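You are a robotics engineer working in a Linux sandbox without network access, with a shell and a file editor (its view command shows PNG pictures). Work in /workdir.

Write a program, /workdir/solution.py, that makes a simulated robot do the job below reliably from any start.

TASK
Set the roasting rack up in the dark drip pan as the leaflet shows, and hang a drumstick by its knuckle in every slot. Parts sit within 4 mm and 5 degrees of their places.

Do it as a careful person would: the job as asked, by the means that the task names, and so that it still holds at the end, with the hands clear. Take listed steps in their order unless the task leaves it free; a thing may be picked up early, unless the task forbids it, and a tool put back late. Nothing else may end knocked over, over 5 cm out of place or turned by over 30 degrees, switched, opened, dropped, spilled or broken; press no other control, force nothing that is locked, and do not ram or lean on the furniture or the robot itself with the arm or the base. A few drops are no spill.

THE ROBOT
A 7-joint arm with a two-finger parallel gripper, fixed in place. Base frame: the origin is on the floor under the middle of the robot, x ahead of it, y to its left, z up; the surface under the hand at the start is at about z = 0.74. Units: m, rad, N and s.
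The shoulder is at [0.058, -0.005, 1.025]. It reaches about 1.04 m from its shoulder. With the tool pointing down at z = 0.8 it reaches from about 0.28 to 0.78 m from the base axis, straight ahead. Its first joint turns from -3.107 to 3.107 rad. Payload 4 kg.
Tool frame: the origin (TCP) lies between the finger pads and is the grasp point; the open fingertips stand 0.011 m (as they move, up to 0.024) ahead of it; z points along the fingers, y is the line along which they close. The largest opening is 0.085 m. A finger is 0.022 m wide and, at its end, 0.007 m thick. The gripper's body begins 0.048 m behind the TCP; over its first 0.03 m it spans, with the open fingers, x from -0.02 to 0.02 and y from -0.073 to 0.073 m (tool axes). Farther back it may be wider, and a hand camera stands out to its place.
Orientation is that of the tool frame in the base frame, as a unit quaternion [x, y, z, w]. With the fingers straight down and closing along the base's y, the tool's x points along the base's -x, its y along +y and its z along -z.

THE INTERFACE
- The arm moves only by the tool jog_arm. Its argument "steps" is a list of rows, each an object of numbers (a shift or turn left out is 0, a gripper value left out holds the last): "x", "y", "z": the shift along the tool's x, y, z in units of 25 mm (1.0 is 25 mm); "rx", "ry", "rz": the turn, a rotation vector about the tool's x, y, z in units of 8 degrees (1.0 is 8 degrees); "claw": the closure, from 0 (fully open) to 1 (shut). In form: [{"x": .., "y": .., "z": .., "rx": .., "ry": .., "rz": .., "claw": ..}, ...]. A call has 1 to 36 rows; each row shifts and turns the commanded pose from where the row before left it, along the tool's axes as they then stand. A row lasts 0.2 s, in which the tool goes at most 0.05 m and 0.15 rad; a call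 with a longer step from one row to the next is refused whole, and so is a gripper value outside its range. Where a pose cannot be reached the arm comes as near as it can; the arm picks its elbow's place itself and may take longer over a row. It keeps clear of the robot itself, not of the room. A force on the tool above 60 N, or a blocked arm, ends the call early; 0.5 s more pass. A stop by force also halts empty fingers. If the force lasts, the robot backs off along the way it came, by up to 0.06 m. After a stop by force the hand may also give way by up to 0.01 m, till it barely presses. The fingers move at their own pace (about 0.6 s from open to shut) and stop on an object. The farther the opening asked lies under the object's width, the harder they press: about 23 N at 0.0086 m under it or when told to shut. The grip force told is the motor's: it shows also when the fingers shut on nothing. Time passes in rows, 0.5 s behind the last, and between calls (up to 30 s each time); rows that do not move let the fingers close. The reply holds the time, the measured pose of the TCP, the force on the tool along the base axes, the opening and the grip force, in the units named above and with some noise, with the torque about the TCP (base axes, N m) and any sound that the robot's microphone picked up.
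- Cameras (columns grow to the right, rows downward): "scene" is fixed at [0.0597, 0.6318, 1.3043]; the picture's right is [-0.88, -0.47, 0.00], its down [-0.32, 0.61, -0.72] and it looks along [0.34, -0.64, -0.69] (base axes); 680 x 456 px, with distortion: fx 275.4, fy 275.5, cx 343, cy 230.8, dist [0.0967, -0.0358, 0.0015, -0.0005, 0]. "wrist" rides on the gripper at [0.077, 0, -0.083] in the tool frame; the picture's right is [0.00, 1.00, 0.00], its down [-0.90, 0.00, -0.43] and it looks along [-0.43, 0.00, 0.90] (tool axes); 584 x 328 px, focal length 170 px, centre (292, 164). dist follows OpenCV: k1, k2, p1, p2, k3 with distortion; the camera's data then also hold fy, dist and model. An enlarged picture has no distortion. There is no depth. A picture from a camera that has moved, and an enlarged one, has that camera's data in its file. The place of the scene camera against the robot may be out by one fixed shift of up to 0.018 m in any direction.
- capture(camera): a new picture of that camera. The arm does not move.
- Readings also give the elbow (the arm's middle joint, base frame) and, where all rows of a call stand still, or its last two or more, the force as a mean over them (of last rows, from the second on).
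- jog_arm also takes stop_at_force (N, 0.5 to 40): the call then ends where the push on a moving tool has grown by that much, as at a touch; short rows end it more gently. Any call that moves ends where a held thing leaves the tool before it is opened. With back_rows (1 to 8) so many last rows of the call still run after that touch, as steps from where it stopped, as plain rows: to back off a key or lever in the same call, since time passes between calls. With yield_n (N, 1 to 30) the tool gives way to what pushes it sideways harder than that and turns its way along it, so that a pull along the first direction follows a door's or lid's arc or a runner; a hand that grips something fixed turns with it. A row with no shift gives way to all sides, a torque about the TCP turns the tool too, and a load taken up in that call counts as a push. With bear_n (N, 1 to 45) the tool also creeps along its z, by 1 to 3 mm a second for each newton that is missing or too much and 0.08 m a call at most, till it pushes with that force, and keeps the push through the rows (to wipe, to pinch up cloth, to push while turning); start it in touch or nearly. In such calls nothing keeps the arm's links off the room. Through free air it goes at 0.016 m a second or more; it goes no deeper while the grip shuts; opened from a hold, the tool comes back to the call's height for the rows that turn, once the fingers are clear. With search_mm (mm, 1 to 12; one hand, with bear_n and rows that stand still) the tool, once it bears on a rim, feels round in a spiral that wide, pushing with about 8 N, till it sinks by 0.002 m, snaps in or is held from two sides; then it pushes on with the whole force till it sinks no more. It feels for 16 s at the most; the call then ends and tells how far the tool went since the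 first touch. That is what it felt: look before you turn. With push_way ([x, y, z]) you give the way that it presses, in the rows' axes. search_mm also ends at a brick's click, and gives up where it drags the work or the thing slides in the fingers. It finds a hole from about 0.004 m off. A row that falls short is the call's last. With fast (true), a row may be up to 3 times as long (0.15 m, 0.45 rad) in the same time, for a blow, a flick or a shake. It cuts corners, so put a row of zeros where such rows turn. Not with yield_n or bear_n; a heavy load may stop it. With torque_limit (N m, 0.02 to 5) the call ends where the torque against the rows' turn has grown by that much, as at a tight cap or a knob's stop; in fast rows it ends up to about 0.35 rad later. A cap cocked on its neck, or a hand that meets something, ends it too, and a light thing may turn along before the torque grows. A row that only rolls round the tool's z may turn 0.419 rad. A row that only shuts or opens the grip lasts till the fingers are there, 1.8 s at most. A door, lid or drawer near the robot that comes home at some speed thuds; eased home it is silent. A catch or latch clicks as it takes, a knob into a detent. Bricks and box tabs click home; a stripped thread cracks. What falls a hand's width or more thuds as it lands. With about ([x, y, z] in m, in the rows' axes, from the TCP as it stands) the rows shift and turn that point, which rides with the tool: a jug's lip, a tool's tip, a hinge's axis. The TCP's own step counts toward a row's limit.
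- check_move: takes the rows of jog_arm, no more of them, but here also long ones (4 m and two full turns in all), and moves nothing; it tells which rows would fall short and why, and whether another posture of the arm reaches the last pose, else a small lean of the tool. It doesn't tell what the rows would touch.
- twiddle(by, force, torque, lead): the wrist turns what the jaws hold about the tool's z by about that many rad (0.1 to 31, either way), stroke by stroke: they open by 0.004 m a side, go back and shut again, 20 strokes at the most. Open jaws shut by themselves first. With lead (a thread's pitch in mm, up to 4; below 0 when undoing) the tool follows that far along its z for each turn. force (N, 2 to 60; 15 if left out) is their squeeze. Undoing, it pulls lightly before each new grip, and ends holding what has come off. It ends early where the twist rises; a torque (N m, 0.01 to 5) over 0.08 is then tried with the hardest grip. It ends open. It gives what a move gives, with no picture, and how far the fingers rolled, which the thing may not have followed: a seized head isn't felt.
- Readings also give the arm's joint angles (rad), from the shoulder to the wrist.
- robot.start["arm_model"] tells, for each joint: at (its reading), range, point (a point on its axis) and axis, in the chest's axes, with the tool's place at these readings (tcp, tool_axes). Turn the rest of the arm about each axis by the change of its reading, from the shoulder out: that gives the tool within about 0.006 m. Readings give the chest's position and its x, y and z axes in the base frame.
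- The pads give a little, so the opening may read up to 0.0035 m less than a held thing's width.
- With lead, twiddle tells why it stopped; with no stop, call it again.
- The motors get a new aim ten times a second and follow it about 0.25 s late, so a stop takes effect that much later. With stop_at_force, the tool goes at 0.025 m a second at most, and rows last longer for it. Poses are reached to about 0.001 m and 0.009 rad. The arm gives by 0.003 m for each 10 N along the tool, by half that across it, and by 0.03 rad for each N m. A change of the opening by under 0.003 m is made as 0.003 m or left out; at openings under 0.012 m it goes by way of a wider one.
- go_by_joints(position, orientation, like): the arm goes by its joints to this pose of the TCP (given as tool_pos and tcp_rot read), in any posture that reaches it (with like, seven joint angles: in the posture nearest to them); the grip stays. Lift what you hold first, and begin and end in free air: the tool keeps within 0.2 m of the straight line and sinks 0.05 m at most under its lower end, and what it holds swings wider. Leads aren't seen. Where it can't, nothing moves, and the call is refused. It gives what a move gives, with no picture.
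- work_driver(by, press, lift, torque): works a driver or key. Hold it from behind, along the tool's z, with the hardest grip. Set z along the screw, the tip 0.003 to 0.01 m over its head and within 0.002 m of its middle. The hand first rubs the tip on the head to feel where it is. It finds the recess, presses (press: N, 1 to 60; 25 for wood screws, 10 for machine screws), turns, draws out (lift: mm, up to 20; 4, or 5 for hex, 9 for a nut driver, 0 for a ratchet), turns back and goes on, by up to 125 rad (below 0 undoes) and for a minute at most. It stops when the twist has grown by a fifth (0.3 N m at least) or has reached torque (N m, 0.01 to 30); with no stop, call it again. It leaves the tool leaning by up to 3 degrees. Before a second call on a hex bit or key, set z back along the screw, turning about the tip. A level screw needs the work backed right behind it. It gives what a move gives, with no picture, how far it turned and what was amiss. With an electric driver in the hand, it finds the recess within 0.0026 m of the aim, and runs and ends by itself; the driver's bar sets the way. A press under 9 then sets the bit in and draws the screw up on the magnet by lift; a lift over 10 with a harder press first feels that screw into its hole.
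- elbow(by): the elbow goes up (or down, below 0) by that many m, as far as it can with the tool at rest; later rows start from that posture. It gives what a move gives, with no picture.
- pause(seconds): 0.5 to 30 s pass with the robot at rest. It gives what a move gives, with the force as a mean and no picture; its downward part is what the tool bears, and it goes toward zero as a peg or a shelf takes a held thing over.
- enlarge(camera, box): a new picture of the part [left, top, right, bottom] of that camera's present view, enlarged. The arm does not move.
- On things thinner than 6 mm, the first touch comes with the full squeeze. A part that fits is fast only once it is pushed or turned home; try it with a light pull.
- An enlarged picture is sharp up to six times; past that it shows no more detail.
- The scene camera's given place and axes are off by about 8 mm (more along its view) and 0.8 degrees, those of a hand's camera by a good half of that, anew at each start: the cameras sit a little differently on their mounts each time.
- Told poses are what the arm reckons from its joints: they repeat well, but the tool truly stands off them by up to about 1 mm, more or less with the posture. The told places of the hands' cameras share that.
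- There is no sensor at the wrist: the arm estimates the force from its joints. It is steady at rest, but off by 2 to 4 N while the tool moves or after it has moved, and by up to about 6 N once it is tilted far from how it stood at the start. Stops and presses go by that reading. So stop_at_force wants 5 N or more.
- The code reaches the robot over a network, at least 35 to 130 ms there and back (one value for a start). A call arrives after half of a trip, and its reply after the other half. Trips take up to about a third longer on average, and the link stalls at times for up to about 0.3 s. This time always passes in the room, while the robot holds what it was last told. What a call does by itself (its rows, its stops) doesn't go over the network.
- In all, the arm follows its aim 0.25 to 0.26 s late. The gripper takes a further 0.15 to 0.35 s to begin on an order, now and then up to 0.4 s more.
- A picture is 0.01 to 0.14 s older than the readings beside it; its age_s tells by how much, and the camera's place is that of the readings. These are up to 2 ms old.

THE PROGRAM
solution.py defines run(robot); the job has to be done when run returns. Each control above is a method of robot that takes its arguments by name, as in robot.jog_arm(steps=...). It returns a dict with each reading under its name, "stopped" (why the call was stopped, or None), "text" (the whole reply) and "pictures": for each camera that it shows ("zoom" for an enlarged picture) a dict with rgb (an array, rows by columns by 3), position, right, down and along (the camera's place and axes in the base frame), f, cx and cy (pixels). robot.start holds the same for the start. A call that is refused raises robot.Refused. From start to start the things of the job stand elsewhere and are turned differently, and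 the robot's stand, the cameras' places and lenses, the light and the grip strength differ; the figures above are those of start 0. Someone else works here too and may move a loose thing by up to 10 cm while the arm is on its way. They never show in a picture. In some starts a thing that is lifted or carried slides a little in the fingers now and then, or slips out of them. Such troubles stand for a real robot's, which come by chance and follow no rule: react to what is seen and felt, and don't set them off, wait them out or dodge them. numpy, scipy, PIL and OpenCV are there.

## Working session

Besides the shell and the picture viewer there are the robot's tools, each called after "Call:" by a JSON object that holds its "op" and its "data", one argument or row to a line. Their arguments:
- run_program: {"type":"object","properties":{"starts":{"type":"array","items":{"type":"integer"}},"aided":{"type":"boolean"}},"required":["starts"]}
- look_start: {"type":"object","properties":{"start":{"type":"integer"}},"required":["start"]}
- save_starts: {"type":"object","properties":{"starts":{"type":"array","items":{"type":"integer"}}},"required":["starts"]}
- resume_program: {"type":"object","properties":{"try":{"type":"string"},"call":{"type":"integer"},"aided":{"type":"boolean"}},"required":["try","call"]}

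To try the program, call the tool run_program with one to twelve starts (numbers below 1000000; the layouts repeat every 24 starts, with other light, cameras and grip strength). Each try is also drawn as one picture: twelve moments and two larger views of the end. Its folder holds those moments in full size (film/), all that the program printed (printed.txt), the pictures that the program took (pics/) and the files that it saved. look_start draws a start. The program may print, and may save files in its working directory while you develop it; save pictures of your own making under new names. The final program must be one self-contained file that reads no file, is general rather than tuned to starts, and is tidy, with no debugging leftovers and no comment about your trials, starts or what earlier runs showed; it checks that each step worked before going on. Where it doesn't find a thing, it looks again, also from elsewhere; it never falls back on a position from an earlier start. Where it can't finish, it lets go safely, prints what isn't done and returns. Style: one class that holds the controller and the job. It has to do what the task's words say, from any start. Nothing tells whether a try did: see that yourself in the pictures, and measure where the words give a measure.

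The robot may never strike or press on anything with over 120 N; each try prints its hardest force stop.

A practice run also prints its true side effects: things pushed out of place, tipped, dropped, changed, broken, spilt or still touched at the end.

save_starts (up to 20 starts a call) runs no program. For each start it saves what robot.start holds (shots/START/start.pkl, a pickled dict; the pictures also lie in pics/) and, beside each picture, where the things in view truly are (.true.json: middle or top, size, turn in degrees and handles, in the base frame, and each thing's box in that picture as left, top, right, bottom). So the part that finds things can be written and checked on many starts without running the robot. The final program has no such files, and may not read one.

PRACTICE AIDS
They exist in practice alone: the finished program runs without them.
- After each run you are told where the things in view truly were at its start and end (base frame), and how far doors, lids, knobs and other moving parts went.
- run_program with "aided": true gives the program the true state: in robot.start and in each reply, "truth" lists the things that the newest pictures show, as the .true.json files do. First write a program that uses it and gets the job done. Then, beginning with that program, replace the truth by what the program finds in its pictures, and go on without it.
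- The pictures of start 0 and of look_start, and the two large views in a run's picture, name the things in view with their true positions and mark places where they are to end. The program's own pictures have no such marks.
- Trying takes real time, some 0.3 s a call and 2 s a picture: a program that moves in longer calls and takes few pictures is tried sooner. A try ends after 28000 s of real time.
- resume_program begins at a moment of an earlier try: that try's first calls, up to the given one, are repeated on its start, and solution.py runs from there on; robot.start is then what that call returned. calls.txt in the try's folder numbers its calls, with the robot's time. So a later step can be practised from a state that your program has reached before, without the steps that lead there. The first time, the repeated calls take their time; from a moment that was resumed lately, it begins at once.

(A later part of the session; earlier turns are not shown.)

```bash
cd /workdir; cat dev/job.py
```

```text
# ---------------------------------------------------------------- the job

def by_faces(x, lean):
    """A frame held by the faces of its bar, from above."""
    grasp = shift(x, 0, 0.111) @ turn(Y, -lean) @ pose((0, 0, 0), -UP, -X)
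    return SimpleNamespace(grasp=grasp, opening=0.034, beyond=0.0, widths=(0.004, 0.01), merit=9)


def by_edges(lean, x, way):
    """A frame held by the edges of its bar with the very tips of the fingers, which go on beyond that if there is room."""
    depth = (0.002 - 0.011 * abs(np.sin(np.radians(lean)))) / np.cos(np.radians(lean)) - finger_tip(0.034)
    grasp = shift(x, 0, 0.1095) @ turn(UP, lean) @ pose((0, depth, 0), Y, way * X)
    return SimpleNamespace(grasp=grasp, opening=0.034, beyond=0.012, widths=(0.021, 0.028), merit=4)


def by_leg(z, lean, roll, x, way):
    """A frame held by a leg, which serves only to bring it into the open."""
    grasp = shift(x, 0, z) @ turn(UP, roll) @ turn(X, lean) @ pose((0, 0.001 - finger_tip(0.017), 0), Y, way * UP)
    return SimpleNamespace(grasp=grasp, opening=0.017, beyond=0.008, widths=(0.003, 0.009), merit=0)


FRAME_HOLDS = [by_faces(*how) for how in ((0.001, 32), (0, 40), (-0.01, 44), (-0.02, 46))]
FRAME_HOLDS += [by_edges(*how) for how in itertools.product((0, 15, -15, 30, -30, 42, -42), (0, 0.011, -0.011), (1, -1))]
FRAME_HOLDS += [by_leg(*how) for how in
                itertools.product((0.075, 0.055, 0.035), (0, 20, -20), (0, 25, -25), (0.042, -0.042), (1, -1))]

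# The ways in which a part may have slid in the fingers.
TIPPED_FRAMES = [shift(0, 0, 0.11 - drop) @ turn(Y, pitch) @ shift(0, 0, -0.11)
                 for drop in (0, 0.003) for pitch in np.arange(-4.5, 5, 1.5)]
SHIFTED_FRAMES = [shift(x) for x in np.arange(-0.024, 0.025, 0.002)]
TURNED_FRAMES = [shift(0.003 * x, 0.003 * y) @ turn(UP, 4 * yaw)
                 for x in range(-2, 3) for y in range(-3, 4) for yaw in range(-2, 3)]
TIPPED_PLATES = [shift(0, 0, 0.012 - drop) @ turn(X, pitch) @ shift(0, 0, -0.012)
                 for drop in (0, 0.005) for pitch in (0, -4, 4, -9, 9)]

FRAME_LAID = shift(0, 0.07, 0.005) @ turn(UP, 180) @ turn(X, -90)
PLATE_GRASP = shift(0, 0, 0.028) @ turn(X, 14) @ pose((0, 0, 0), -UP, Y)
BELLY = SimpleNamespace(at=shift(), grasp=pose((0, 0.011, 0), -Y, UP), opening=0.058, shut=0.0365, widths=(0.0385, 0.048))
SHANK = SimpleNamespace(at=shift(0, 0, 0.053), grasp=pose((0, 0.017, 0), -Y, UP), opening=0.03, shut=0.0115,
                        widths=(0.0125, 0.024))
PLATE_SEAT, HAND_BACK = shift(0, 0, 0.129), shift(0, 0, -0.075)
KNUCKLE_X, KNUCKLE_Z = 0.036, 0.0065
WIDE_OPEN, EDGEWISE, SEAT = 0.0855, 0.015, 0.004
LEVELS = (0.0, 0.87, 0.9, 0.94, 0.98, 1.03, 1.09, 1.15)  # the heights at which the tool may cross over
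FIRM_GRIP = 22  # newtons: holds a drumstick and doesn't crush it


class RackBuilder:
    """Moves the arm, looks and does the job. A step that doesn't work raises RuntimeError and is tried anew."""

    def __init__(self, robot):
        self.robot, self.arm = robot, make_arm(robot.start)
        self.held = self.way_out = None
        self.read(robot.start)
        self.parted_at = self.tool
        self.lens = make_view(robot.start["pictures"]["wrist"])
        self.camera, self.mount = inv(self.tool) @ self.lens.told, np.eye(4)
        self.board = self.pan = self.stand = self.plate = self.leaflet = None
        self.spare_frames, self.frames, self.lying, self.hung = [], {}, [], {}
        self.built = self.none_left = self.upset = False
        self.patience = 30

    def build(self):
        left = self.work()
        self.let_go()
        print(f"Not done: {', '.join(left)}." if left else "Done: the rack stands and eight drumsticks hang in it.")

    def work(self):
        """Does the leaflet's steps. Gives a list of what isn't done."""
        parts = [("finding the pan", self.survey), ("the far frame", self.set_frame, 1), ("the near frame", self.set_frame, -1),
                 ("the plate", self.set_plate)]
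        for name, *step in parts:
            if not self.attempt(name, *step):
                return [f"{name} and all that follows it"]
        self.built = True
        for _ in range(2):
            self.none_left = False
            done = {"setting the left knuckles right": self.fill(-1), "setting the right knuckles right": self.fill(1),
                    "centring the plate": self.attempt("the plate", self.centre_plate),
                    "the last look": self.attempt("the last look", self.inspect)}
            if len(self.hung) == 8 and all(done.values()):
                break
        return [name for name in done if not done[name]] + [f"{8 - len(self.hung)} of the drumsticks"] * (len(self.hung) < 8)

    def attempt(self, name, step, *args, tries=5):
        """Tells whether a step worked within some tries. All steps share one stock of patience."""
        for _ in range(min(tries, self.patience)):
            try:
                if self.upset:
                    self.recover()
                step(*args)
                return True
            except (RuntimeError, ValueError, self.robot.Refused) as trouble:
                print(f"Trouble with {name}: {trouble}")
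                self.patience, self.upset = self.patience - 1, True
        return False

    def recover(self):
        """Brings the hand into free air, lays down what can be taken anew, and looks what the rack has come to."""
        self.back_out()
        if self.held and self.held.body is not FRAME_BODY:
            self.put_down()
        if self.built:
            self.inspect()
        elif self.stand is not None:
            if not self.held:
                self.find_leaflet()
            if len(self.frames) < 2:
                self.find_rack()
        self.upset = False

    def let_go(self):
        """Leaves the hand empty and clear. What can't be brought back is lowered where it is."""
        with suppress(RuntimeError, ValueError, self.robot.Refused):
            self.back_out()
            if self.held:
                self.put_down()
        with suppress(RuntimeError, self.robot.Refused):
            if self.held:
                self.lower(at_height(self.tool, BOARD))

    # ------------------------------------------------------------ moving

    def read(self, reply):
        self.tool = shift(*reply["tool_pos"])
        self.tool[:3, :3] = Rotation.from_quat(reply["tcp_rot"]).as_matrix()
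        self.joints, self.width, self.squeeze = np.array(reply["joint angles"]), reply["gripper_width"], reply["gripper_force"]
        stopped = reply.get("stopped")
        if self.held and (self.width < self.held.least_width or "left the tool" in (stopped or "")):
            self.held, self.parted_at = None, self.tool
            raise RuntimeError("it slipped out of the fingers")
        return stopped

    def jog(self, *way, step=0.03, **limits):
        """Goes straight through these poses. Tells why it stopped short, if it did."""
        rows = []
        for A, B in zip((self.tool, *way), way):
            distance, angle = gap(A, B)
            count = int(max(distance / step, angle / 6.5)) + 1
            poses = [between(A, B, k / count) for k in range(count + 1)]
            rows += [untwist(inv(P) @ Q) / np.repeat([0.025, np.radians(8)], 3) for P, Q in zip(poses, poses[1:])]
        for first in range(0, len(rows), 36):
            steps = [dict(zip(("x", "y", "z", "rx", "ry", "rz"), row.tolist())) for row in rows[first:first + 36]]
            stopped = self.read(self.robot.jog_arm(steps=steps, **limits))
            if stopped:
                return stopped
        return None

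    def go(self, *way, **options):
        stopped = self.jog(*way, **options)
        distance, angle = gap(self.tool, way[-1])
        if distance > 0.006 or angle > 3:
            raise RuntimeError(stopped or "the arm fell short")

    def back_out(self):
        way_out, self.way_out = self.way_out, None
        if way_out is not None:
            self.jog(way_out, step=0.015)

    def grip(self, width):
        self.read(self.robot.jog_arm(steps=[{"claw": float(np.clip(1 - width / WIDE_OPEN, 0, 1))}]))

    def take(self, thing, body, opening, widths):
        """Shuts the fingers to an opening on the thing at this pose, whose body is a set of points."""
        self.grip(opening)
        if not widths[0] < self.width < widths[1]:
            self.grip(widths[1] + 0.012)
            raise RuntimeError("the fingers didn't close on it")
        self.held = SimpleNamespace(grasp=inv(thing) @ self.tool, body=body, least_width=widths[0], home=thing)

    def release(self, opening):
        self.held, self.parted_at = None, self.tool
        self.grip(opening)

    def put_down(self, height=0.06):
        """Sets the held thing down: a drumstick at a free place, a part where it came from."""
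        down = self.free_place() if self.held.body is SKIN else self.held.home @ self.held.grasp
        self.travel(moved(down, height * UP), down)
        self.lower(down)

    def lower(self, down):
        """Goes down till the held thing touches, lets it go and comes back."""
        self.way_out = self.tool
        self.jog(down, step=0.01, stop_at_force=6)
        self.release(self.width + 0.014)
        self.back_out()

    def ground(self):
        """The level things that a drumstick may lie on."""
        if self.board is None:
            return [(shift(0, 0, BOARD), (0.15, -1, -0.1), (1.5, 1, 0))]
        boxes = [(self.board, *box) for box in TOP_BOXES] + [(self.pan, *box) for box in PAN_BOXES]
        return boxes + [(self.stand, *STAND_BOX)] * (self.stand is not None)

    def seated(self):
        return [self.pan @ seat for seat in self.frames.values()]

    def hanging(self):
        return [self.plate @ knuckle @ inv(KNUCKLE_AT) for knuckle in self.hung.values()]

    def on_plate(self):
        """What may cover the plate's outline: its handle and the knuckles."""
        knuckles = [carry(self.plate @ T, corners((-0.012, -0.012, -0.004), (0.012, 0.012, 0.004))) for T in self.hung.values()]
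        return [carry(self.plate, corners(*PLATE_BOXES[1])), *knuckles]

    def leaflet_box(self):
        """The room that the leaflet takes or, till it has been looked for, may take."""
        if self.leaflet is None:
            return self.board @ LEAFLET_ZONE[0], *LEAFLET_ZONE[1:]
        return self.leaflet @ LEAFLET_LEAN, *LEAFLET_BOX

    def room(self, without=None):
        """What stands in the hand's way, as far as it is known."""
        boxes = self.ground()
        if self.board is not None:
            boxes.append(self.leaflet_box())
        for frame in self.spare_frames + self.seated():
            boxes += [(frame, *box) for box in FRAME_BOXES if frame is not without]
        if self.plate is not None and self.plate is not without:
            boxes += [(self.plate, *box) for box in PLATE_BOXES]
        return SimpleNamespace(boxes=boxes, sticks=[T for T in self.lying if T is not without] + self.hanging())

    def travel(self, goal, *then):
        """Goes to a pose by the lowest way that is free, and in a posture that also suits the poses that follow it."""
        room, points = self.room(), hand_points(self.width)[::3]
        if self.held:
            points = np.vstack([points, carry(inv(self.held.grasp), self.held.body)])
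        self.get_clear(room, points)
        last, margin = posture(self.arm, [goal, *then], self.joints)
        routes = []
        for level, straight in itertools.product(LEVELS, (bool(self.held), not self.held)):
            route = plan_route(self.arm, self.joints, last, level, straight)
            routes.append((freedom(self.arm, room, points, route), route))
            if routes[-1][0] > 0.7:
                break
        worth, route = max(routes, key=lambda route: route[0])
        if worth < 0.3 or margin < 0.03:
            self.get_clear(room, points, clearance(room, carry(self.tool, points)) + 0.005)
            raise RuntimeError("there is no free way")
        for joints in route[1:]:
            self.swing(joints)
        if gap(self.tool, goal)[0] > 0.006:
            self.go(goal)

    def get_clear(self, room, points, enough=0.005):
        """Draws the hand back, by short straight steps, from what it is too close to for a swing of the arm."""
        def freeness(way):
            return sum(clearance(room, carry(self.tool @ shift(*part * way), points)) for part in (0.3, 0.6, 1)) - 0.1 * way[2]

        ways = [0.02 * unit(way) for way in itertools.product((0, 1, -1), (0, 1, -1), (0, -1)) if any(way)]
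        for _ in range(8):
            if clearance(room, carry(self.tool, points)) >= min(enough, 0.03):
                return
            best = max(range(len(ways)), key=lambda k: freeness(ways[k]))
            goal = self.tool @ shift(*ways[best])
            self.jog(goal, step=0.01, stop_at_force=8)
            if gap(self.tool, goal)[0] > 0.01:
                del ways[best]
        raise RuntimeError("the hand is hemmed in")

    def swing(self, joints, halvings=3):
        """Goes evenly by the joints, in pieces so short that the robot has no cause to choose another way."""
        half = (self.joints + joints) / 2
        middle, goal = tool_at(self.arm, half), tool_at(self.arm, joints)
        bulge, sag = gap(middle, between(self.tool, goal, 0.5))[0], min(self.tool[2, 3], goal[2, 3]) - middle[2, 3]
        if bulge < 0.1 and sag < 0.03 or not halvings:
            try:
                stopped = self.read(self.robot.go_by_joints(position=goal[:3, 3].tolist(), like=joints.tolist(),
                                                            orientation=Rotation.from_matrix(goal[:3, :3]).as_quat().tolist()))
            except self.robot.Refused:
                if not halvings:
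                    self.go(goal)
                    return
            else:
                if stopped:
                    raise RuntimeError(stopped)
                return
        self.swing(half, halvings - 1)
        self.swing(joints, halvings - 1)

    # ------------------------------------------------------------ looking

    def look(self, points=None):
        """A view by the hand's camera, enlarged to these points if some are given."""
        self.lens.pose, box = self.tool @ self.camera @ self.mount, np.zeros((2, 2))
        if points is not None:
            pixels = project(self.lens, points)[0]
            box = np.clip([pixels.min(0) - 12, pixels.max(0) + 12], 0, self.lens.free.shape[::-1])
        if (box[1] - box[0]).min() > 20:
            reply, name = self.robot.enlarge(camera="wrist", box=box.ravel().tolist()), "zoom"
        else:
            reply, name = self.robot.capture(camera="wrist"), "wrist"
        hand = [carry(self.tool, [(x, *point) for x in span for point in outline])
                for outline, span in hand_parts(self.width)[:12]]
        return make_view(reply["pictures"][name], self.mount, hand)

    def face(self, target, distance, yaw=0, lean=0):
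< truncated lines 299-721 >
...ws, RIM, around(self.pan), (5, 5, 0, 0, 0, 2), REACHES[1:])
        if pan_score < 0.5:
            raise RuntimeError("the pan isn't where it was")
        self.pan = pan
        off = untwist(inv(self.pan @ PLATE_SEAT) @ (plate if plate[:3, 1] @ self.pan[:3, 1] > 0 else plate @ turn(UP, 180)))
        if score < 0.5 or abs(off[2]) > 0.004 or np.degrees(np.abs(off[3:]).max()) > 2:
            raise RuntimeError("the plate doesn't sit on the frames")
        self.plate = self.pan @ PLATE_SEAT @ twist(off * (1, 1, 0, 0, 0, 1))
        return off

    def centre_plate(self):
        """Shifts the plate to the middle of its play, with its weight taken off the frames, which would rock along."""
        handle, lift = shift(0, 0, 0.008) @ turn(UP, 90), 0.004 + 0.0004 * len(self.hung)
        for leeway in (0.0014, 0.0017, 0.002, 0.003):
            off = self.check_plate()
            if np.linalg.norm(off[:2]) < leeway:
                return
            way = [self.plate @ shift(*-part * off[:2], z) @ handle for part, z in ((0, 0), (0, lift), (1, lift), (1, 0))]
            self.nudge(way, 0.022, 0.008)
        raise RuntimeError("the plate doesn't stay in the middle")

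    def nudge(self, way, opening, pinch):
        """Pinches from above, across the y of the first of some poses, what stands there, and takes it through the others."""
        grasps = [shift(0, 0, finger_tip(pinch)) @ pose((0, 0, 0), -UP, ahead * X) for ahead in (1, -1)]
        ways = [[moved(way[0] @ grasp, 0.04 * UP)] + [T @ grasp for T in way] for grasp in grasps]
        over, first, *rest = max(ways, key=lambda poses: posture(self.arm, poses)[1])
        self.grip(opening)
        self.travel(over, first, *rest)
        self.way_out = self.tool
        self.go(between(over, first, 0.5))
        self.go(first, step=0.01, stop_at_force=6)
        self.grip(pinch)
        aside = shift((inv(first) @ self.tool)[0, 3])
        self.jog(*(T @ aside for T in rest), step=0.002)
        self.grip(opening)
        self.way_out = moved(self.tool, 0.04 * UP)
        self.back_out()

    # ------------------------------------------------------------ the drumsticks

    def fill(self, side):
        """Hangs a drumstick in each slot of a side. Tells whether those that hang are set right."""
        for _ in range(3):
            for y in SLOTS:
                self.attempt("a drumstick", self.hang, side, y)
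            right = [self.attempt("a knuckle", self.set_knuckle, side, y, tries=2) for y in SLOTS if (side, y) in self.hung]
            if self.none_left or all((side, y) in self.hung for y in SLOTS):
                break
        return all(right)

    def hang(self, side, y):
        if (side, y) in self.hung or self.none_left:
            return
        self.pick_stick(side)
        plan, grasp = self.aim_at_slot(side, y), self.held.grasp
        self.go(moved(plan.down, 0.04 * plan.outward + 0.005 * UP))
        self.way_out = moved(plan.down, 0.06 * plan.outward + 0.005 * UP)
        self.go(moved(plan.down, 0.005 * UP), step=0.01, stop_at_force=7)
        self.measure_stick(self.look())
        slid = (self.tool @ inv(self.held.grasp) @ KNUCKLE_AT - self.tool @ inv(grasp) @ KNUCKLE_AT)[:3, 3]
        if np.linalg.norm(slid) > 0.008:
            raise RuntimeError("it slid in the fingers")
        self.go(moved(plan.down, (0.001 - slid[2]) * UP))
        self.release(0.051)
        self.hung[side, y], self.way_out = inv(self.plate) @ plan.down @ inv(grasp) @ KNUCKLE_AT, self.tool @ HAND_BACK
        self.back_out()
        self.set_knuckle(side, y)

    def aim_at_slot(self, side, y):
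        """Brings the held drumstick before a slot, and plans the hanging by a look at both from there."""
        plan = self.plan_hang(side, y)
        for _ in range(3):
            self.travel(*plan.way)
            view, expected = self.look(), self.plate
            self.measure_stick(view)
            hide(view, [carry(self.tool @ inv(self.held.grasp), SKIN)])
            if not self.follow_plate(view) or gap(self.plate, expected)[0] > 0.015:
                raise RuntimeError("the plate isn't where it was")
            plan = self.plan_hang(side, y)
            if gap(plan.down, self.tool)[1] < 14 and all(nearest_posture(self.arm, T, self.joints) is not None for T in plan.way):
                return plan
        raise RuntimeError("it doesn't stay still in the fingers")

    def pick_stick(self, side):
        """Takes a drumstick and lifts it. One that can't be taken as the hanging needs is only brought into the open."""
        self.find_sticks(side)
        plan = self.plan_pick(side)
        for _ in range(5):
            self.grip(plan.hold.opening)
            self.travel(plan.over, plan.down)
            self.spot_sticks(self.look())
            same = [self.reach_for(T, *plan.how) for T in self.lying if np.less(gap(T, plan.stick), (0.015, 15)).all()]
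            if same and same[0].spare > min(plan.spare, 0) - 0.0015:
                plan = same[0]
                break
            plan = self.plan_pick(side)
        else:
            raise RuntimeError("the drumsticks don't stay in place")
        self.lying, self.way_out = [T for T in self.lying if T is not plan.stick], plan.over
        self.go(between(plan.over, plan.down, 0.5))
        self.go(plan.down, step=0.02, stop_at_force=10)
        self.take(plan.stick, SKIN, plan.hold.shut, plan.hold.widths)
        lack = (self.width - plan.hold.shut) * (FIRM_GRIP / max(self.squeeze, 1) - 1)
        if lack > 0.0012:
            self.release(plan.hold.opening)
            self.take(plan.stick, SKIN, plan.hold.shut - min(lack, 0.003), plan.hold.widths)
        self.back_out()
        if not plan.handy:
            across = carry(inv(self.pan) @ self.tool @ inv(self.held.grasp), SKIN)[:, 0]
            way = np.sign(carry(inv(self.pan), self.tool[:3, 3])[0])
            self.go(moved(self.tool, way * max(0.11 - (way * across).min(), 0) * self.pan[:3, 0]), step=0.015)
            raise RuntimeError("it lay badly and has to be laid down anew")
        self.measure_stick(self.look())

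    def plan_pick(self, side):
        """Which drumstick to take next, and how: if there is room, by its belly with the camera over its knuckle."""
        def rank(choice):
            stick, handy = choice
            (x, y, _), knuckle = carry(inv(self.pan) @ stick, ((0, 0, 0), BONE * UP))
            in_the_way = abs(x) < 0.16 or abs(knuckle[0]) < 0.1
            return not in_the_way, not handy, x * side < 0, -y

        ways = {True: ([BELLY], (0, 10, -10), [0], (8, 4, 0) if side > 0 else (4, 0)),
                False: ((BELLY, SHANK), (0, 12, -12, 25, -25, 40, -40), (0, 180), (0, -15, 15, -30, 30, -45, 40))}
        plans = []
        for stick, handy in sorted(itertools.product(self.lying, ways), key=rank):
            for how in itertools.product(*ways[handy]):
                plans.append(self.reach_for(stick, handy, *how))
                if plans[-1].spare > 0:
                    return plans[-1]
            best = max(plans, key=lambda plan: plan.spare)
            if not handy and best.spare > -0.004:
                return best
        self.lying = []
        raise RuntimeError("no drumstick is in reach")

    def reach_for(self, stick, *how):
        """The plan to take a drumstick in one way, with the room and reach that it has to spare."""
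        handy, hold, roll, flip, pitch = how
        down = stick @ hold.at @ turn(UP, roll) @ turn(Y, flip) @ turn(X, pitch) @ hold.grasp
        over, hand = moved(down, 0.08 * (UP if handy else -down[:3, 2])), hand_points(hold.opening)
        room, way = self.room(without=stick), [between(over, down, part) for part in (0, 0.35, 0.7, 1)]
        spare = min(clearance(room, swept(hand, way)) - 0.001, clearance(room, swept(hand[hand[:, 2] < -0.03], way)) - 0.008,
                    (posture(self.arm, [over, down])[1] - 0.1) / 12)
        return SimpleNamespace(stick=stick, how=how, handy=handy, hold=hold, over=over, down=down, spare=spare)

    def measure_stick(self, view):
        """Looks how the drumstick sits in the fingers."""
        stick = self.tool @ inv(self.held.grasp)
        slid = [stick @ shift(0, -abs(pitch) / 6000) @ turn(X, pitch) for pitch in range(-56, 57, 8)]
        stick, score = fit_stick(view, slid, (1, 1.5, 2, 6, 1.5, 2), (0.006, 0.004, 0.003, 0.002, 0.002))
        if score < 0.5:
            raise RuntimeError("the drumstick doesn't show in the fingers")
        self.held.grasp = inv(stick) @ self.tool

    def plan_hang(self, side, y):
        """How to set the held knuckle on a slot, with the drumstick as upright as leaves room for the fingers to open."""
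        room, open_room, hand = self.room(), self.room(without=self.plate), hand_points(0.051)
        outward, plans = side * self.plate[:3, 0], []
        for tilt, roll, lean in itertools.product((10, 13, 16, 19, 22, 26), range(-20, 51, 10), (0, -3, 3)):
            slot = self.plate @ shift(side * (KNUCKLE_X + 0.002 - tilt / 4000), y, KNUCKLE_Z) @ turn(X, lean)
            stick = slot @ turn(UP, -90 * side) @ turn(X, tilt) @ turn(UP, -side * roll) @ inv(KNUCKLE_AT)
            down = stick @ self.held.grasp
            way = [moved(down, 0.06 * outward + 0.015 * UP), down, down @ HAND_BACK]
            margin = posture(self.arm, way)[1]
            if margin > 0.08:
                points = swept(hand, [down, moved(down, 0.03 * outward)])
                free = min(clearance(SimpleNamespace(boxes=room.boxes, sticks=self.lying), points),
                           clearance(room, points) + 0.002,
                           clearance(open_room, swept(SKIN, [stick, moved(stick, 0.015 * outward)])))
                if free > 0.0015:
                    ease = 1000 * min(free, 0.004) + 20 * min(margin, 0.22) - 0.3 * tilt - 0.0015 * roll ** 2 - 0.15 * abs(lean)
                    ease -= 0.08 * min(gap(down, self.tool)[1], 30)
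                    plans.append(SimpleNamespace(ease=ease, way=way, down=down, outward=outward))
        if not plans:
            raise RuntimeError("it can't be hung as it is held")
        return max(plans, key=lambda plan: plan.ease)

    def free_place(self):
        """The tool's pose that lays the held drumstick on the board, clear of the rest and best with its knuckle to the pan."""
        room, hand, plans = self.room(), hand_points(self.width + 0.014), []
        others = SimpleNamespace(boxes=room.boxes[len(TOP_BOXES):], sticks=room.sticks)
        for side, x, y, yaw in itertools.product((-1, 1), (0.215, 0.3), np.arange(-0.11, 0.111, 0.01), (0, 60, -60, 180)):
            stick = self.board @ shift(side * x, y) @ turn(UP, yaw - 90 * side) @ LYING
            free = min(clearance(others, carry(stick, SKIN)), 0.02)
            plans.append((free - 0.02 * gap(stick, self.held.home)[0] - 0.004 * bool(yaw), stick @ self.held.grasp))
        for _, down in sorted(plans, key=lambda plan: -plan[0]):
            way = [moved(down, 0.06 * UP), down]
            if posture(self.arm, way)[1] > 0.08 and clearance(others, swept(hand, way)) > 0.001:
                return down
        return self.held.home @ self.held.grasp

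    def see_knuckle(self, side, y):
        """The pose, in the plate's axes, of what looks most like a knuckle on a slot, and how much it does."""
        slot = self.plate @ shift(side * KNUCKLE_X, y, KNUCKLE_Z)
        view = self.look(carry(slot, corners((-0.025, -0.02, 0), (0.025, 0.02, 0.008))))
        guesses = [slot @ shift(side * x) @ turn(UP, yaw) for x in np.arange(-0.008, 0.017, 0.004) for yaw in (0, 45, 90, 135)]
        knuckle, score = best_fit([view], KNUCKLES[0], guesses, (2, 2, 0, 0, 0, 20), (0.004, 0.003, 0.002, 0.0015))
        guesses = [knuckle @ turn(UP, yaw) for yaw in (0, -6, 6)]
        # Knuckles differ in size. The fit takes that up as height, which is then undone along the line of sight.
        fits = [best_fit([view], thing, guesses, (2, 2, 8, 0, 0, 20), (0.001, 0.0007, 0.0005)) for thing in KNUCKLES]
        knuckle = max(fits, key=lambda found: found[1])[0]
        sight = knuckle[:3, 3] - view.pose[:3, 3]
        return inv(self.plate) @ moved(knuckle, sight * (slot - knuckle)[2, 3] / sight[2]), score

    def find_knuckle(self, side, y):
        """Looks at a slot from near by and notes its knuckle. Tells whether there is one; it takes two views to deny it."""
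        looks = 0
        for view in self.views(self.plate @ shift(side * KNUCKLE_X, y, 0.002), 0.2):
            if self.follow_plate(view):
                (knuckle, score), looks = self.see_knuckle(side, y), looks + 1
                if score > 0.6:
                    self.hung[side, y] = knuckle
                    return True
                if looks == 2:
                    break
        if not looks:
            raise RuntimeError("the plate isn't in sight")
        self.hung.pop((side, y), None)
        return False

    def inspect(self):
        """Looks from above which slots have a knuckle, and from near by where that isn't plainly as expected."""
        if not any(self.follow_plate(view) for view in self.views(self.plate, 0.26, yaw=80)):
            raise RuntimeError("the plate isn't in sight")
        scores = {slot: self.see_knuckle(*slot)[1] for slot in itertools.product((-1, 1), SLOTS)}
        for slot, score in scores.items():
            if score < 0.6 if slot in self.hung else score > 0.4:
                self.find_knuckle(*slot)

    def set_knuckle(self, side, y):
        """Shifts and turns a knuckle by its flat sides till it lies along its slot, where the leaflet has it."""
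        place = shift(side * KNUCKLE_X, y, 0.001)
        for leeway in (1, 1, 1, 1.5, 2):
            if not self.find_knuckle(side, y):
                raise RuntimeError("no knuckle shows on the slot")
            knuckle = self.hung[side, y]
            yaw = (np.degrees(np.arctan2(knuckle[1, 0], knuckle[0, 0])) + 90 + 45 * side) % 180 - 90 - 45 * side
            if abs(knuckle[0, 3] - place[0, 3]) < 0.0014 * leeway and abs(yaw) < 1 + leeway:
                return
            tips = shift(knuckle[0, 3], *place[1:3, 3]) @ turn(UP, yaw)
            fingers = carry(tips, corners((-0.011, -0.027, 0.006), (0.011, 0.027, 0.02)))
            if abs(knuckle[0, 3]) > 0.045:
                # It sinks into the slot's wide mouth, and would drag the rack along if it weren't lifted.
                way = [moved(T, z * UP) for T, z in ((tips, 0), (tips, 0.007), (place, 0.007), (place, 0.004))]
                self.nudge([self.plate @ T for T in way], 0.028, 0.017)
            elif abs(y) > 0.05 or (side * fingers[:, 0]).min() > 0.007:
                self.nudge([self.plate @ tips, self.plate @ place], 0.028, 0.017)
            else:
                self.nudge([self.plate @ shift(*tips[:3, 3]), self.plate @ place @ shift(side * 0.003)], 0.037, 0.023)
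        raise RuntimeError("it doesn't stay in its place")


def run(robot):
    RackBuilder(robot).build()
```

```bash
cd /workdir; sed -n 296,725p dev/job.py
```

```text
        return make_view(reply["pictures"][name], self.mount, hand)

    def face(self, target, distance, yaw=0, lean=0):
        """Brings the camera over a target, turned and leaning about as asked. Tells whether there is such a place."""
        for more_yaw, more_lean in itertools.product((0, 15, -15, 30, -30), (0, 10, -10, 20, -20)):
            eye = target @ turn(UP, yaw + more_yaw) @ turn(X, lean + more_lean) @ shift(0, 0, distance) @ turn(X, 165)
            tool = eye @ inv(self.camera)
            if posture(self.arm, [tool])[1] > 0.12 and clearance(self.room(), carry(tool, hand_points(self.width))) > 0.03:
                self.travel(tool)
                return True
        return False

    def views(self, target, distance, points=None, yaw=0):
        """Views of a target, each from another place."""
        for more_yaw, lean, farther in ((0, 0, 0), (45, 15, 0.03), (-45, 15, 0.03), (0, -15, 0.08)):
            if self.face(target, distance + farther, yaw + more_yaw, lean):
                yield self.look(points)

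    @staticmethod
    def search_pan(view, region, half):
        """The pan, with its y away from the robot, or None."""
        outward = np.degrees(np.arctan2(region[1, 3], region[0, 3]))
        guesses = search(view, RIM, shift(0, 0, BOARD), region, half, np.arange(outward - 180, outward, 3), count=3)
        pan, score = best_fit([view], RIM, guesses, (8, 8, 0, 0, 0, 2), WIDE_REACHES)
        return pan if score > 0.4 and colour_at(view, carry(pan, SOCKETS * (0.8, 0.6, 0))).max() < 130 else None

    def survey(self):
        """Finds the pan, and by it how the hand's camera sits on its mount."""
        ahead = shift(0.5, 0.15, BOARD)
        scene = make_view(self.robot.capture(camera="scene")["pictures"]["scene"])
        rough = self.search_pan(scene, ahead, (0.3, 0.4))
        for view in self.views(ahead @ turn(UP, -70) if rough is None else rough, 0.42):
            pan = self.search_pan(view, ahead, (0.3, 0.4))
            if pan is not None and fit_pan([self.look(carry(pan, 1.2 * corners(*PAN_BOX)))], pan, loose=1.0)[2] >= 3:
                break
        else:
            raise RuntimeError("the pan isn't in sight")
        self.board = self.pan = pan
        views, sides = [], []
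        for x, distance, yaw in ((0.2, 0.36, 0), (0, 0.24, 80), (0, 0.42, 0), (0, 0.24, -80), (-0.24, 0.36, 0)):
            self.face(pan @ shift(x), distance, yaw)
            views.append(self.look(carry(pan, corners(*PAN_BOX))))
            if x:
                sides.append(self.look())
        mount = self.mount
        for _ in range(2):
            pan, change, count = fit_pan(views, pan, loose=1.0)
            mount = mount @ change
            for view in views + sides:
                view.pose = view.told @ mount
        if count < 14:
            raise RuntimeError("the views of the pan disagree")
        self.board, self.pan, self.mount = pan, pan, mount
        for view in sides:
            self.spot_sticks(view)

    def find_leaflet(self):
        """Looks where the leaflet stands, so that what has fallen before it can be seen and reached."""
        if self.leaflet is not None:
            return
        places = itertools.product(np.arange(-0.12, 0.13, 0.03), np.arange(0.19, 0.29, 0.02), range(-16, 17, 8))
        guesses = [self.board @ shift(x, y, -0.012) @ turn(UP, yaw) for x, y, yaw in places]
        for view in self.views(self.board @ shift(0, 0.17), 0.36):
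            hide(view, [carry(self.plate, corners(*PLATE_BOXES[0]))] if self.built else [])
            leaflet, score = best_fit([view], LEAFLET, guesses, (15, 15, 0, 0, 0, 4), (0.02, 0.01, 0.005, 0.003))
            if score > 0.6 and shows(view, carry(leaflet, LEAFLET.outline(UP)[0])) > 0.6:
                self.leaflet = leaflet
                return

    def spot_pan(self, view):
        """Follows the pan, which may have moved. Tells whether the view shows it."""
        pan, score = fit([view], RIM, self.pan, (8, 8, 0, 0, 0, 2), WIDE_REACHES)
        if score < 0.65:
            pan = self.search_pan(view, self.pan, (0.15, 0.15))
        if pan is None:
            return False
        self.pan = fit_pan([view], pan if pan[:3, 1] @ self.pan[:3, 1] > 0 else pan @ turn(UP, 180))[0]
        return score >= 0.65

    def find_rack(self):
        """Looks where the pan is and which frames stand in it. Those that were set there have to."""
        standing = {}
        for view in self.views(self.pan, 0.33, carry(self.pan, corners((-0.07, -0.14, 0), (0.07, 0.14, 0.13))), yaw=80):
            if self.spot_pan(view):
                fits = {end: self.fit_frame(view, self.pan @ shift(0, end * 0.122, SEAT)) for end in (1, -1)}
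                standing.update({end: inv(self.pan) @ frame for end, (frame, score) in fits.items() if score > 0.55})
                self.frames.update(standing)
                if len(standing) == len(self.frames):
                    return
        self.frames = standing
        raise RuntimeError("the pan or a frame in it isn't in sight")

    @staticmethod
    def fit_frame(view, feet):
        return best_fit([view], FRAME, [feet @ turn(X, lean) for lean in (-2, 0, 2)], (0.7, 0.7, 0, 1.5, 0, 0.3), REACHES[2:])

    def spot_stand(self, view):
        """Follows the stand and the frames in it. Tells whether the view shows it."""
        level, spread = self.board @ shift(0, 0, 0.03), (5, 5, 2, 0, 0, 3)
        stand, score = (None, 0) if self.stand is None else fit([view], STAND, self.stand, spread)
        if score < 0.65:
            guesses = search(view, STAND, level, self.board, (0.5, 0.2), np.arange(-45, 45, 3), count=2)
            stand, score = best_fit([view], STAND, guesses, spread)
        if score >= 0.55:
            stand = at_height(stand, level[2, 3])
            places = [stand @ shift(0, y, -0.025) for y in (0.04, -0.04)]
            self.stand, self.spare_frames = stand, [frame for frame in places if self.fit_frame(view, frame)[1] > 0.55]
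        return score >= 0.55

    def find_fallen_frame(self):
        """Looks for a frame that has fallen, first where it left the hand, then closely at it. Gives its pose, or None."""
        standing = [carry(T, FRAME_BODY) for T in self.spare_frames + self.seated()]
        lying = [self.board @ shift(0, 0, z) @ turn(X, pitch) @ shift(0, 0, -0.08)
                 for z, pitch in ((0.008, 90), (0.02, 110), (0.02, 70), (0.04, 90))]
        places = [self.fall_place(), self.board @ shift(0.3), self.board @ shift(-0.1)]
        for view in (view for place in places for view in self.views(place, 0.33, yaw=40)):
            hide(view, standing)
            guesses = [T for F in lying for T in search(view, BARE_FRAME, F, self.board, (0.6, 0.3), np.arange(0, 360, 5))]
            guesses = [T for F in guesses for T in tilted(F, FRAME_MIDDLE, (0, -12, 12), (0, -20, 20))]
            frame, score = best_fit([view], BARE_FRAME, guesses, (5, 8, 5, 8, 5, 8), (0.01, *REACHES[:4]))
            self.spot_sticks(view)
            if score > 0.68:
                middle = pose(carry(frame, FRAME_MIDDLE), UP, self.board[:3, 0])
                views = list(self.views(middle, 0.22, carry(middle, corners((-0.08, -0.08, 0), (0.08, 0.08, 0)))))
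                for tilt, reaches in ((12, WIDE_REACHES), (4, REACHES), (0, REACHES)):
                    guesses = tilted(frame, FRAME_MIDDLE, {0, -tilt, tilt}, {0, -tilt, tilt})
                    frame, score = best_fit(views, BARE_FRAME, guesses, (10, 15, 10, 10, 10, 10), reaches)
                if score > 0.4:
                    return frame
        return None

    def spot_plate(self, view):
        """Finds the plate where it lies: on the board, or else on other things. Tells whether the view shows it."""
        spread = (8, 8, 10, 6, 6, 4)
        plate, score = (None, 0) if self.plate is None else fit([view], PLATE, self.plate, spread, WIDE_REACHES)
        for heights, tilts in (((0.003,), (0, 7, -7)), ((0.025, 0.05, 0.085, 0.13), (0, 15, -15, 30, -30))):
            if score < 0.7:
                flat = [self.board @ shift(0, 0, z) for z in heights]
                guesses = [T for F in flat
                           for T in search(view, PLATE, F, self.board, (0.6, 0.25), np.arange(0, 180, 3), 2, 0.004)]
                guesses = [T for F in guesses for T in tilted(F, (0, 0, 0), tilts[:3], tilts)]
                plate, score = best_fit([view], PLATE, guesses, spread, WIDE_REACHES)
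        plate, score = fit([view], PLATE, plate, spread)
        if score >= 0.62:
            self.plate = plate
        return score >= 0.62

    def spot_sticks(self, view):
        """Brings the list of loose drumsticks up to date where the view shows them."""
        def in_view(stick, share):
            return shows(view, carry(stick, SKIN)) > share and gap(stick, view.pose)[0] < 0.48

        leaflet, *box = self.leaflet_box()
        hide(view, [carry(leaflet @ shift(0, 0.012, 0.025), corners(*box))] + [carry(T, SKIN) for T in self.hanging()])
        fits = []
        if self.built:
            hide(view, [carry(self.plate, corners(*box)) for box in PLATE_BOXES])
            fits += self.fit_upright_sticks(view)
        fits += self.fit_lying_sticks(view)
        found = [stick for stick, score in sorted(fits, key=lambda item: -item[1])
                 if score > 0.7 and in_view(stick, 0.65) and is_flesh(view, carry(stick, SPINE))]
        unseen = [T for T in self.lying
                  if not in_view(T, 0.9) or all(is_flesh(view, carry(T, part)) for part in np.split(SPINE, 3))]
        self.lying = []
        for stick in found + unseen:
            if clearance(SimpleNamespace(boxes=[], sticks=self.lying), carry(stick, [*SPINE[:6], KNUCKLE_AT[:3, 3]])) > 0.002:
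                self.lying.append(stick)

    def fit_lying_sticks(self, view):
        ground, region = self.ground(), self.board @ shift(0, 0.045)
        likely = search(view, STICKS[0], self.board @ LYING, region, (0.55, 0.255), np.arange(0, 360, 6), 14, 0.004)
        for stick in self.lying + likely:
            if stick[2, 2] < 0.9 and is_flesh(view, carry(stick, SPINE)):
                guesses = [settled(stick, ground) @ turn(Y, yaw) for yaw in (0, 12, -12, 180)]
                stick = best_fit([view], BRIGHT_STICK, guesses, (12, 0, 8, 0, 12, 0), (0.02, 0.015, 0.01, 0.007))[0]
                yield fit_stick(view, [settled(stick, ground), guesses[0]], (4, 0.5, 4, 1, 5, 0), (0.008, 0.005, 0.004))

    def fit_upright_sticks(self, view):
        """A drumstick that slips out while it is held upright may land on its thick end and stay so."""
        place = self.fall_place()
        upright = self.board @ UPRIGHT @ turn(UP, -90 * np.sign(carry(inv(self.pan), place[:3, 3])[0]))
        for stick in search(view, GIRTH, upright, place, (0.06, 0.06), [0], 3):
            stick = fit([view], BRIGHT_STICK, stick, (10, 10, 0, 0, 0, 0), (0.015, 0.01, 0.007))[0]
            yield fit_stick(view, [stick], (3, 3, 1, 0, 0, 0), (0.006, 0.004, 0.003))

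    def find_sticks(self, side):
        """Looks for the drumsticks that are missing: briefly while others are at hand, else from all sides."""
        if not self.lying:
            self.find_leaflet()
        places = ((0.22, 0), (-0.22, 0), (0, 0.15), (0.4, 0), (-0.4, 0), (0.2, 0.15), (-0.2, 0.15))
        tours = [self.views(place, 0.34) for place in [self.fall_place()] + [self.board @ shift(side * x, y) for x, y in places]]
        for tour in tours * (1 if self.lying else 4):
            if len(self.lying) + len(self.hung) < 8 and (view := next(tour, None)):
                self.spot_sticks(view)
        self.none_left = not self.lying

    def fall_place(self):
        """The place on the board under that where a thing last left the hand."""
        return pose(np.r_[self.parted_at[:2, 3], BOARD], UP, self.board[:3, 0])

    def follow_plate(self, view):
        """Follows the plate on its frames, and with it the whole rack. Tells whether the view shows it.

        The plate keeps the height at which it shows, since that makes up for how far the arm stands off its told pose.
        """
        def best_near(*poses):
            guesses = around(*poses) + [moved(T, z * UP) for T in poses for z in (-0.006, -0.003, 0.003, 0.006)]
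            return best_fit([view], PLATE, guesses, (3, 3, 3, 0, 0, 1), REACHES[2:])

        hide(view, self.on_plate())
        expected = at_height(self.plate, BOARD + PLATE_SEAT[2, 3])
        plate, score = best_near(expected)
        if score < 0.62:
            elsewhere = best_near(*search(view, PLATE, expected, expected, (0.12, 0.12), np.arange(-45, 46, 3), 2, 0.004))
            if elsewhere[1] > score + 0.15:
                plate, score = elsewhere
        stayed = np.linalg.norm((plate - expected)[:2, 3]) < 0.005
        if score < (0.5 if stayed else 0.65):
            return False
        if not stayed:
            self.pan = at_height(plate @ inv(expected) @ self.pan, BOARD)
        self.plate = plate
        return True

    # ------------------------------------------------------------ the rack

    def set_frame(self, end):
        if end not in self.frames:
            if not self.held:
                self.pick_frame(end)
            self.seat_frame(end)
        self.find_rack()

    def pick_frame(self, end):
        """Takes a frame: one that has fallen first, else one from the stand."""
        views = self.views(self.board @ shift(0.22), 0.36)
        all_there = any(self.spot_stand(view) and len(self.spare_frames) + len(self.frames) >= 2 for view in views)
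        fallen = None if all_there else self.find_fallen_frame()
        self.spare_frames += [] if fallen is None else [fallen]
        frame, hold = self.plan_frame(end, self.spare_frames if fallen is None else [fallen])
        grasp, stand = frame @ hold.grasp, self.stand
        self.grip(hold.opening)
        self.travel(grasp @ shift(0, 0, -0.07), grasp, moved(grasp, 0.05 * UP))
        if fallen is None:
            still = self.spot_stand(self.look(carry(stand, corners((-0.06, -0.06, -0.03), (0.06, 0.06, 0.11)))))
            frame = self.stand @ inv(stand) @ frame
        else:
            still = fit([self.look()], BARE_FRAME, frame, (2, 2, 2, 2, 2, 2), REACHES[1:])[1] > 0.4
        if not still or gap(frame @ hold.grasp, grasp)[0] > 0.012:
            raise RuntimeError("the frame isn't where it was")
        grasp, self.way_out = frame @ hold.grasp, self.tool
        self.go(grasp @ shift(0, 0, -0.045))
        self.jog(grasp @ shift(0, 0, hold.beyond), step=0.015, stop_at_force=8)
        depth = (inv(grasp) @ self.tool)[2, 3]
        if depth < -0.006:
            raise RuntimeError("something is in the fingers' way")
        self.take(self.tool @ inv(hold.grasp @ shift(0, 0, depth)), FRAME_BODY, 0, hold.widths)
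        self.spare_frames = [T for T in self.spare_frames if gap(T, frame)[0] > 0.02]
        self.way_out = moved(self.tool, (0.045 if fallen is None else 0.1) * UP)
        self.back_out()
        if not hold.merit:
            self.held.home = self.pan @ FRAME_LAID
            self.put_down(0.13)
            raise RuntimeError("it lay badly and has been laid down anew")

    def plan_frame(self, end, frames):
        """Which of these frames to take and how, so that the hand has room and reach both there and in the pan."""
        plans = []
        for (rank, hold), frame, yaw in itertools.product(enumerate(FRAME_HOLDS), frames, (0, 180)):
            places = frame @ turn(UP, yaw), self.pan @ (shift(0, end * 0.122, SEAT) if hold.merit else FRAME_LAID)
            grasps = [place @ hold.grasp for place in places]
            ways = [[moved(T, 0.05 * UP), T, T @ shift(0, 0, -0.03), T @ shift(0, 0, -0.07)] for T in grasps]
            margin = min(posture(self.arm, way)[1] for way in ways)
            if margin > 0.03:
                room, hand = self.room(without=frame), hand_points(hold.opening)
                tips, rest = (swept(points, ways[0] + ways[1]) for points in (hand, hand[hand[:, 2] < -0.03]))
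                free = clearance(SimpleNamespace(boxes=[], sticks=room.sticks), tips)
                if clearance(room, tips) > -0.004 and clearance(room, rest) > 0.004:
                    plans.append((1000 * min(free, 0.002) + 60 * min(margin, 0.12) + hold.merit - 0.01 * rank, places[0], hold))
        if not plans:
            raise RuntimeError("no frame is in reach")
        return max(plans, key=lambda plan: plan[0])[1:]

    def seat_frame(self, end):
        """Lowers the held frame into its sockets. The height at which it stops tells whether it is in."""
        for tries, (x, y) in enumerate(((0, 0), (0, 0), (0.003, 0), (-0.003, 0), (0, 0.004), (0, -0.004))):
            self.hold_over_pan(end)
            if self.width > EDGEWISE:
                self.measure_frame(FRAME_FEET, TURNED_FRAMES, (3, 3, 0.3, 0.2, 0.2, 3))
            elif tries or self.measure_frame(FRAME_END, TIPPED_FRAMES, (1.5, 0.5, 1, 0.2, 1, 0)) < 0.72:
                self.level_frame()
                self.measure_frame(FRAME_END, SHIFTED_FRAMES, (2, 0.5, 0.7, 0.2, 0.5, 0))
            seat = self.pan @ shift(x, y + end * 0.122, SEAT)
            down = seat @ self.held.grasp
            self.jog(moved(down, 0.068 * UP))
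            self.way_out = self.tool
            self.go(moved(down, 0.062 * UP))
            self.jog(moved(down, -0.005 * UP), step=0.005, stop_at_force=10)
            height = self.tool[2, 3] - down[2, 3]
            if height < 0.008:
                self.release(self.width + 0.02)
                self.frames[end], self.way_out = inv(self.pan) @ seat, self.tool @ shift(0, 0, -0.07)
                self.back_out()
                return
            if height < 0.021:
                self.take_anew(down)
            self.back_out()
        raise RuntimeError("the legs don't go into the sockets")

    def hold_over_pan(self, end):
        """Brings the frame to where its feet show well, and looks whether the pan has stayed."""
        seat = shift(0, end * 0.122)
        over = shift(0, 0, 0.06) @ (seat if self.width > EDGEWISE else shift(-0.043, 0.02))
        for last in (False, True):
            self.travel(self.pan @ over @ self.held.grasp, self.pan @ seat @ self.held.grasp)
            view = self.look()
            hide(view, [carry(self.tool @ inv(self.held.grasp), corners(*box)) for box in FRAME_BOXES])
            seen, score = fit([view], RIM, self.pan, (3, 3, 0, 0, 0, 0.5))
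            if last or score > 0.5 and gap(seen, self.pan)[0] < 0.003:
                return
            self.find_rack()

    def level_frame(self):
        """Stands the frame on the pan's floor and takes it anew there, which undoes a slide in the fingers."""
        before, down = self.tool, self.pan @ shift(0, 0, SEAT) @ self.held.grasp
        self.go(moved(down, 0.056 * UP))
        self.way_out = self.tool
        self.jog(moved(down, -0.005 * UP), step=0.005, stop_at_force=8)
        self.take_anew(down)
        self.back_out()
        self.go(before)

    def take_anew(self, down):
        """Loosens the fingers, so that the frame settles on its feet between them, and shuts them at this pose."""
        self.grip(self.width + 0.007)
        self.jog(down, step=0.005, stop_at_force=8)
        self.grip(0)

    def measure_frame(self, thing, slides, spread):
        """Looks how the frame sits in the fingers, by a part of its outline. Gives the share of that which shows."""
        frame = self.tool @ inv(self.held.grasp)
        guesses, outline = [frame @ slide for slide in slides], thing.outline(UP)[0]
        view = self.look(swept(outline, guesses))
        view.free[2:-2, 2:-2] = 1
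        frame, score = best_fit([view], thing, guesses, spread, (0.003, 0.002, 0.001, 0.0007))
        if score > 0.45:
            self.held.grasp = inv(frame) @ self.tool
        return score

    def set_plate(self):
        if len(self.frames) < 2:
            raise RuntimeError("a frame is missing")
        self.grip(0.04)
        self.pick_plate()
        if not self.seat_plate():
            self.put_down()
            self.find_rack()
            raise RuntimeError("the plate doesn't go onto the pins")
        self.centre_plate()

    def pick_plate(self):
        if not any(self.spot_plate(view) for x in (-0.33, -0.1, 0.2) for view in self.views(self.board @ shift(x), 0.38)):
            raise RuntimeError("the plate isn't in sight")
        for _ in range(3):
            expected = self.plate
            grasps = [expected @ turn(UP, yaw) @ PLATE_GRASP for yaw in (0, 180)]
            grasp = max(grasps, key=lambda T: min(posture(self.arm, [moved(T, 0.13 * UP), T])[1], 0.3)
                        + 0.1 * T[:3, 0] @ self.pan[:3, 1])
            self.plate = expected = grasp @ inv(PLATE_GRASP)
            self.travel(moved(grasp, 0.13 * UP), grasp)
            if not self.spot_plate(self.look()):
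                raise RuntimeError("the plate isn't where it was")
            distance, angle = gap(self.plate, expected)
            if distance < 0.015 and angle < 8:
                break
        else:
            raise RuntimeError("the plate doesn't stay in place")
        grasp, self.way_out = self.plate @ PLATE_GRASP, moved(self.plate @ PLATE_GRASP, 0.07 * UP)
        self.go(moved(grasp, 0.04 * self.plate[:3, 2]))
        self.go(grasp, stop_at_force=10)
        self.take(self.plate, PLATE.outline(UP)[0], 0, (0.009, 0.015))
        self.plate = None
        self.back_out()

    def seat_plate(self):
        """Lowers the held plate over the pins. Tells whether it came to lie on the frames."""
        pins = np.mean([carry(frame, (0, 0, 0.133))[1] for frame in self.frames.values()])
        for x, y in ((0, 0), (0, 0), (0, 0.003), (0, -0.003), (0.002, 0), (-0.002, 0)):
            seats = [self.pan @ shift(x, y + pins) @ PLATE_SEAT @ turn(UP, yaw) for yaw in (0, 180)]
            seat = max(seats, key=lambda T: min(posture(self.arm, [T @ PLATE_GRASP])[1], 0.3) + 0.1 * T[:3, 1] @ self.pan[:3, 1])
            self.measure_plate()
            self.travel(moved(seat @ self.held.grasp, 0.05 * UP), seat @ self.held.grasp)
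            self.measure_plate()
            down = seat @ self.held.grasp
            self.go(moved(down, 0.02 * UP))
            self.way_out = moved(down, 0.05 * UP)
            touched = self.jog(moved(down, 0.015 * UP), moved(down, -0.008 * UP), step=0.005, stop_at_force=10)
            self.measure_plate()
            plate = inv(seat) @ self.tool @ inv(self.held.grasp)
            if touched and carry(plate, corners(*PLATE_BOXES[0]))[:, 2].max() < 0.006:
                self.plate = seat
                self.release(0.03)
                self.back_out()
                return True
            self.back_out()
        return False

    def measure_plate(self):
        """Looks how the plate sits in the fingers."""
        plate = self.tool @ inv(self.held.grasp)
        plate, score = best_fit([self.look()], PLATE, [plate @ slide for slide in TIPPED_PLATES], (1, 3, 3, 3, 1, 1))
        if score < 0.5:
            raise RuntimeError("the plate doesn't show in the fingers")
        self.held.grasp = inv(plate) @ self.tool

    def check_plate(self):
        """Looks at the plate from both sides, and gives its shift and turn from its place on the pan."""
        views = []
        for yaw in (-70, 70):
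            self.face(self.pan @ shift(0, 0, 0.06), 0.32, yaw, 30)
            views.append(self.look(carry(self.pan, corners((-0.085, -0.1425, 0), (0.085, 0.1425, 0.13)))))
            hide(views[-1], self.on_plate())
        plate, score = best_fit(views, PLATE, around(self.plate), (3, 3, 3, 2, 2, 2), REACHES[1:4])
        for view in views:
            hide(view, [carry(self.plate, corners(*PLATE_BOXES[0]))] + [carry(T, SKIN) for T in self.room().sticks])
        pan, pan_score = best_fit(views, RIM, around(self.pan), (5, 5, 0, 0, 0, 2), REACHES[1:])
        if pan_score < 0.5:
            raise RuntimeError("the pan isn't where it was")
        self.pan = pan
        off = untwist(inv(self.pan @ PLATE_SEAT) @ (plate if plate[:3, 1] @ self.pan[:3, 1] > 0 else plate @ turn(UP, 180)))
```

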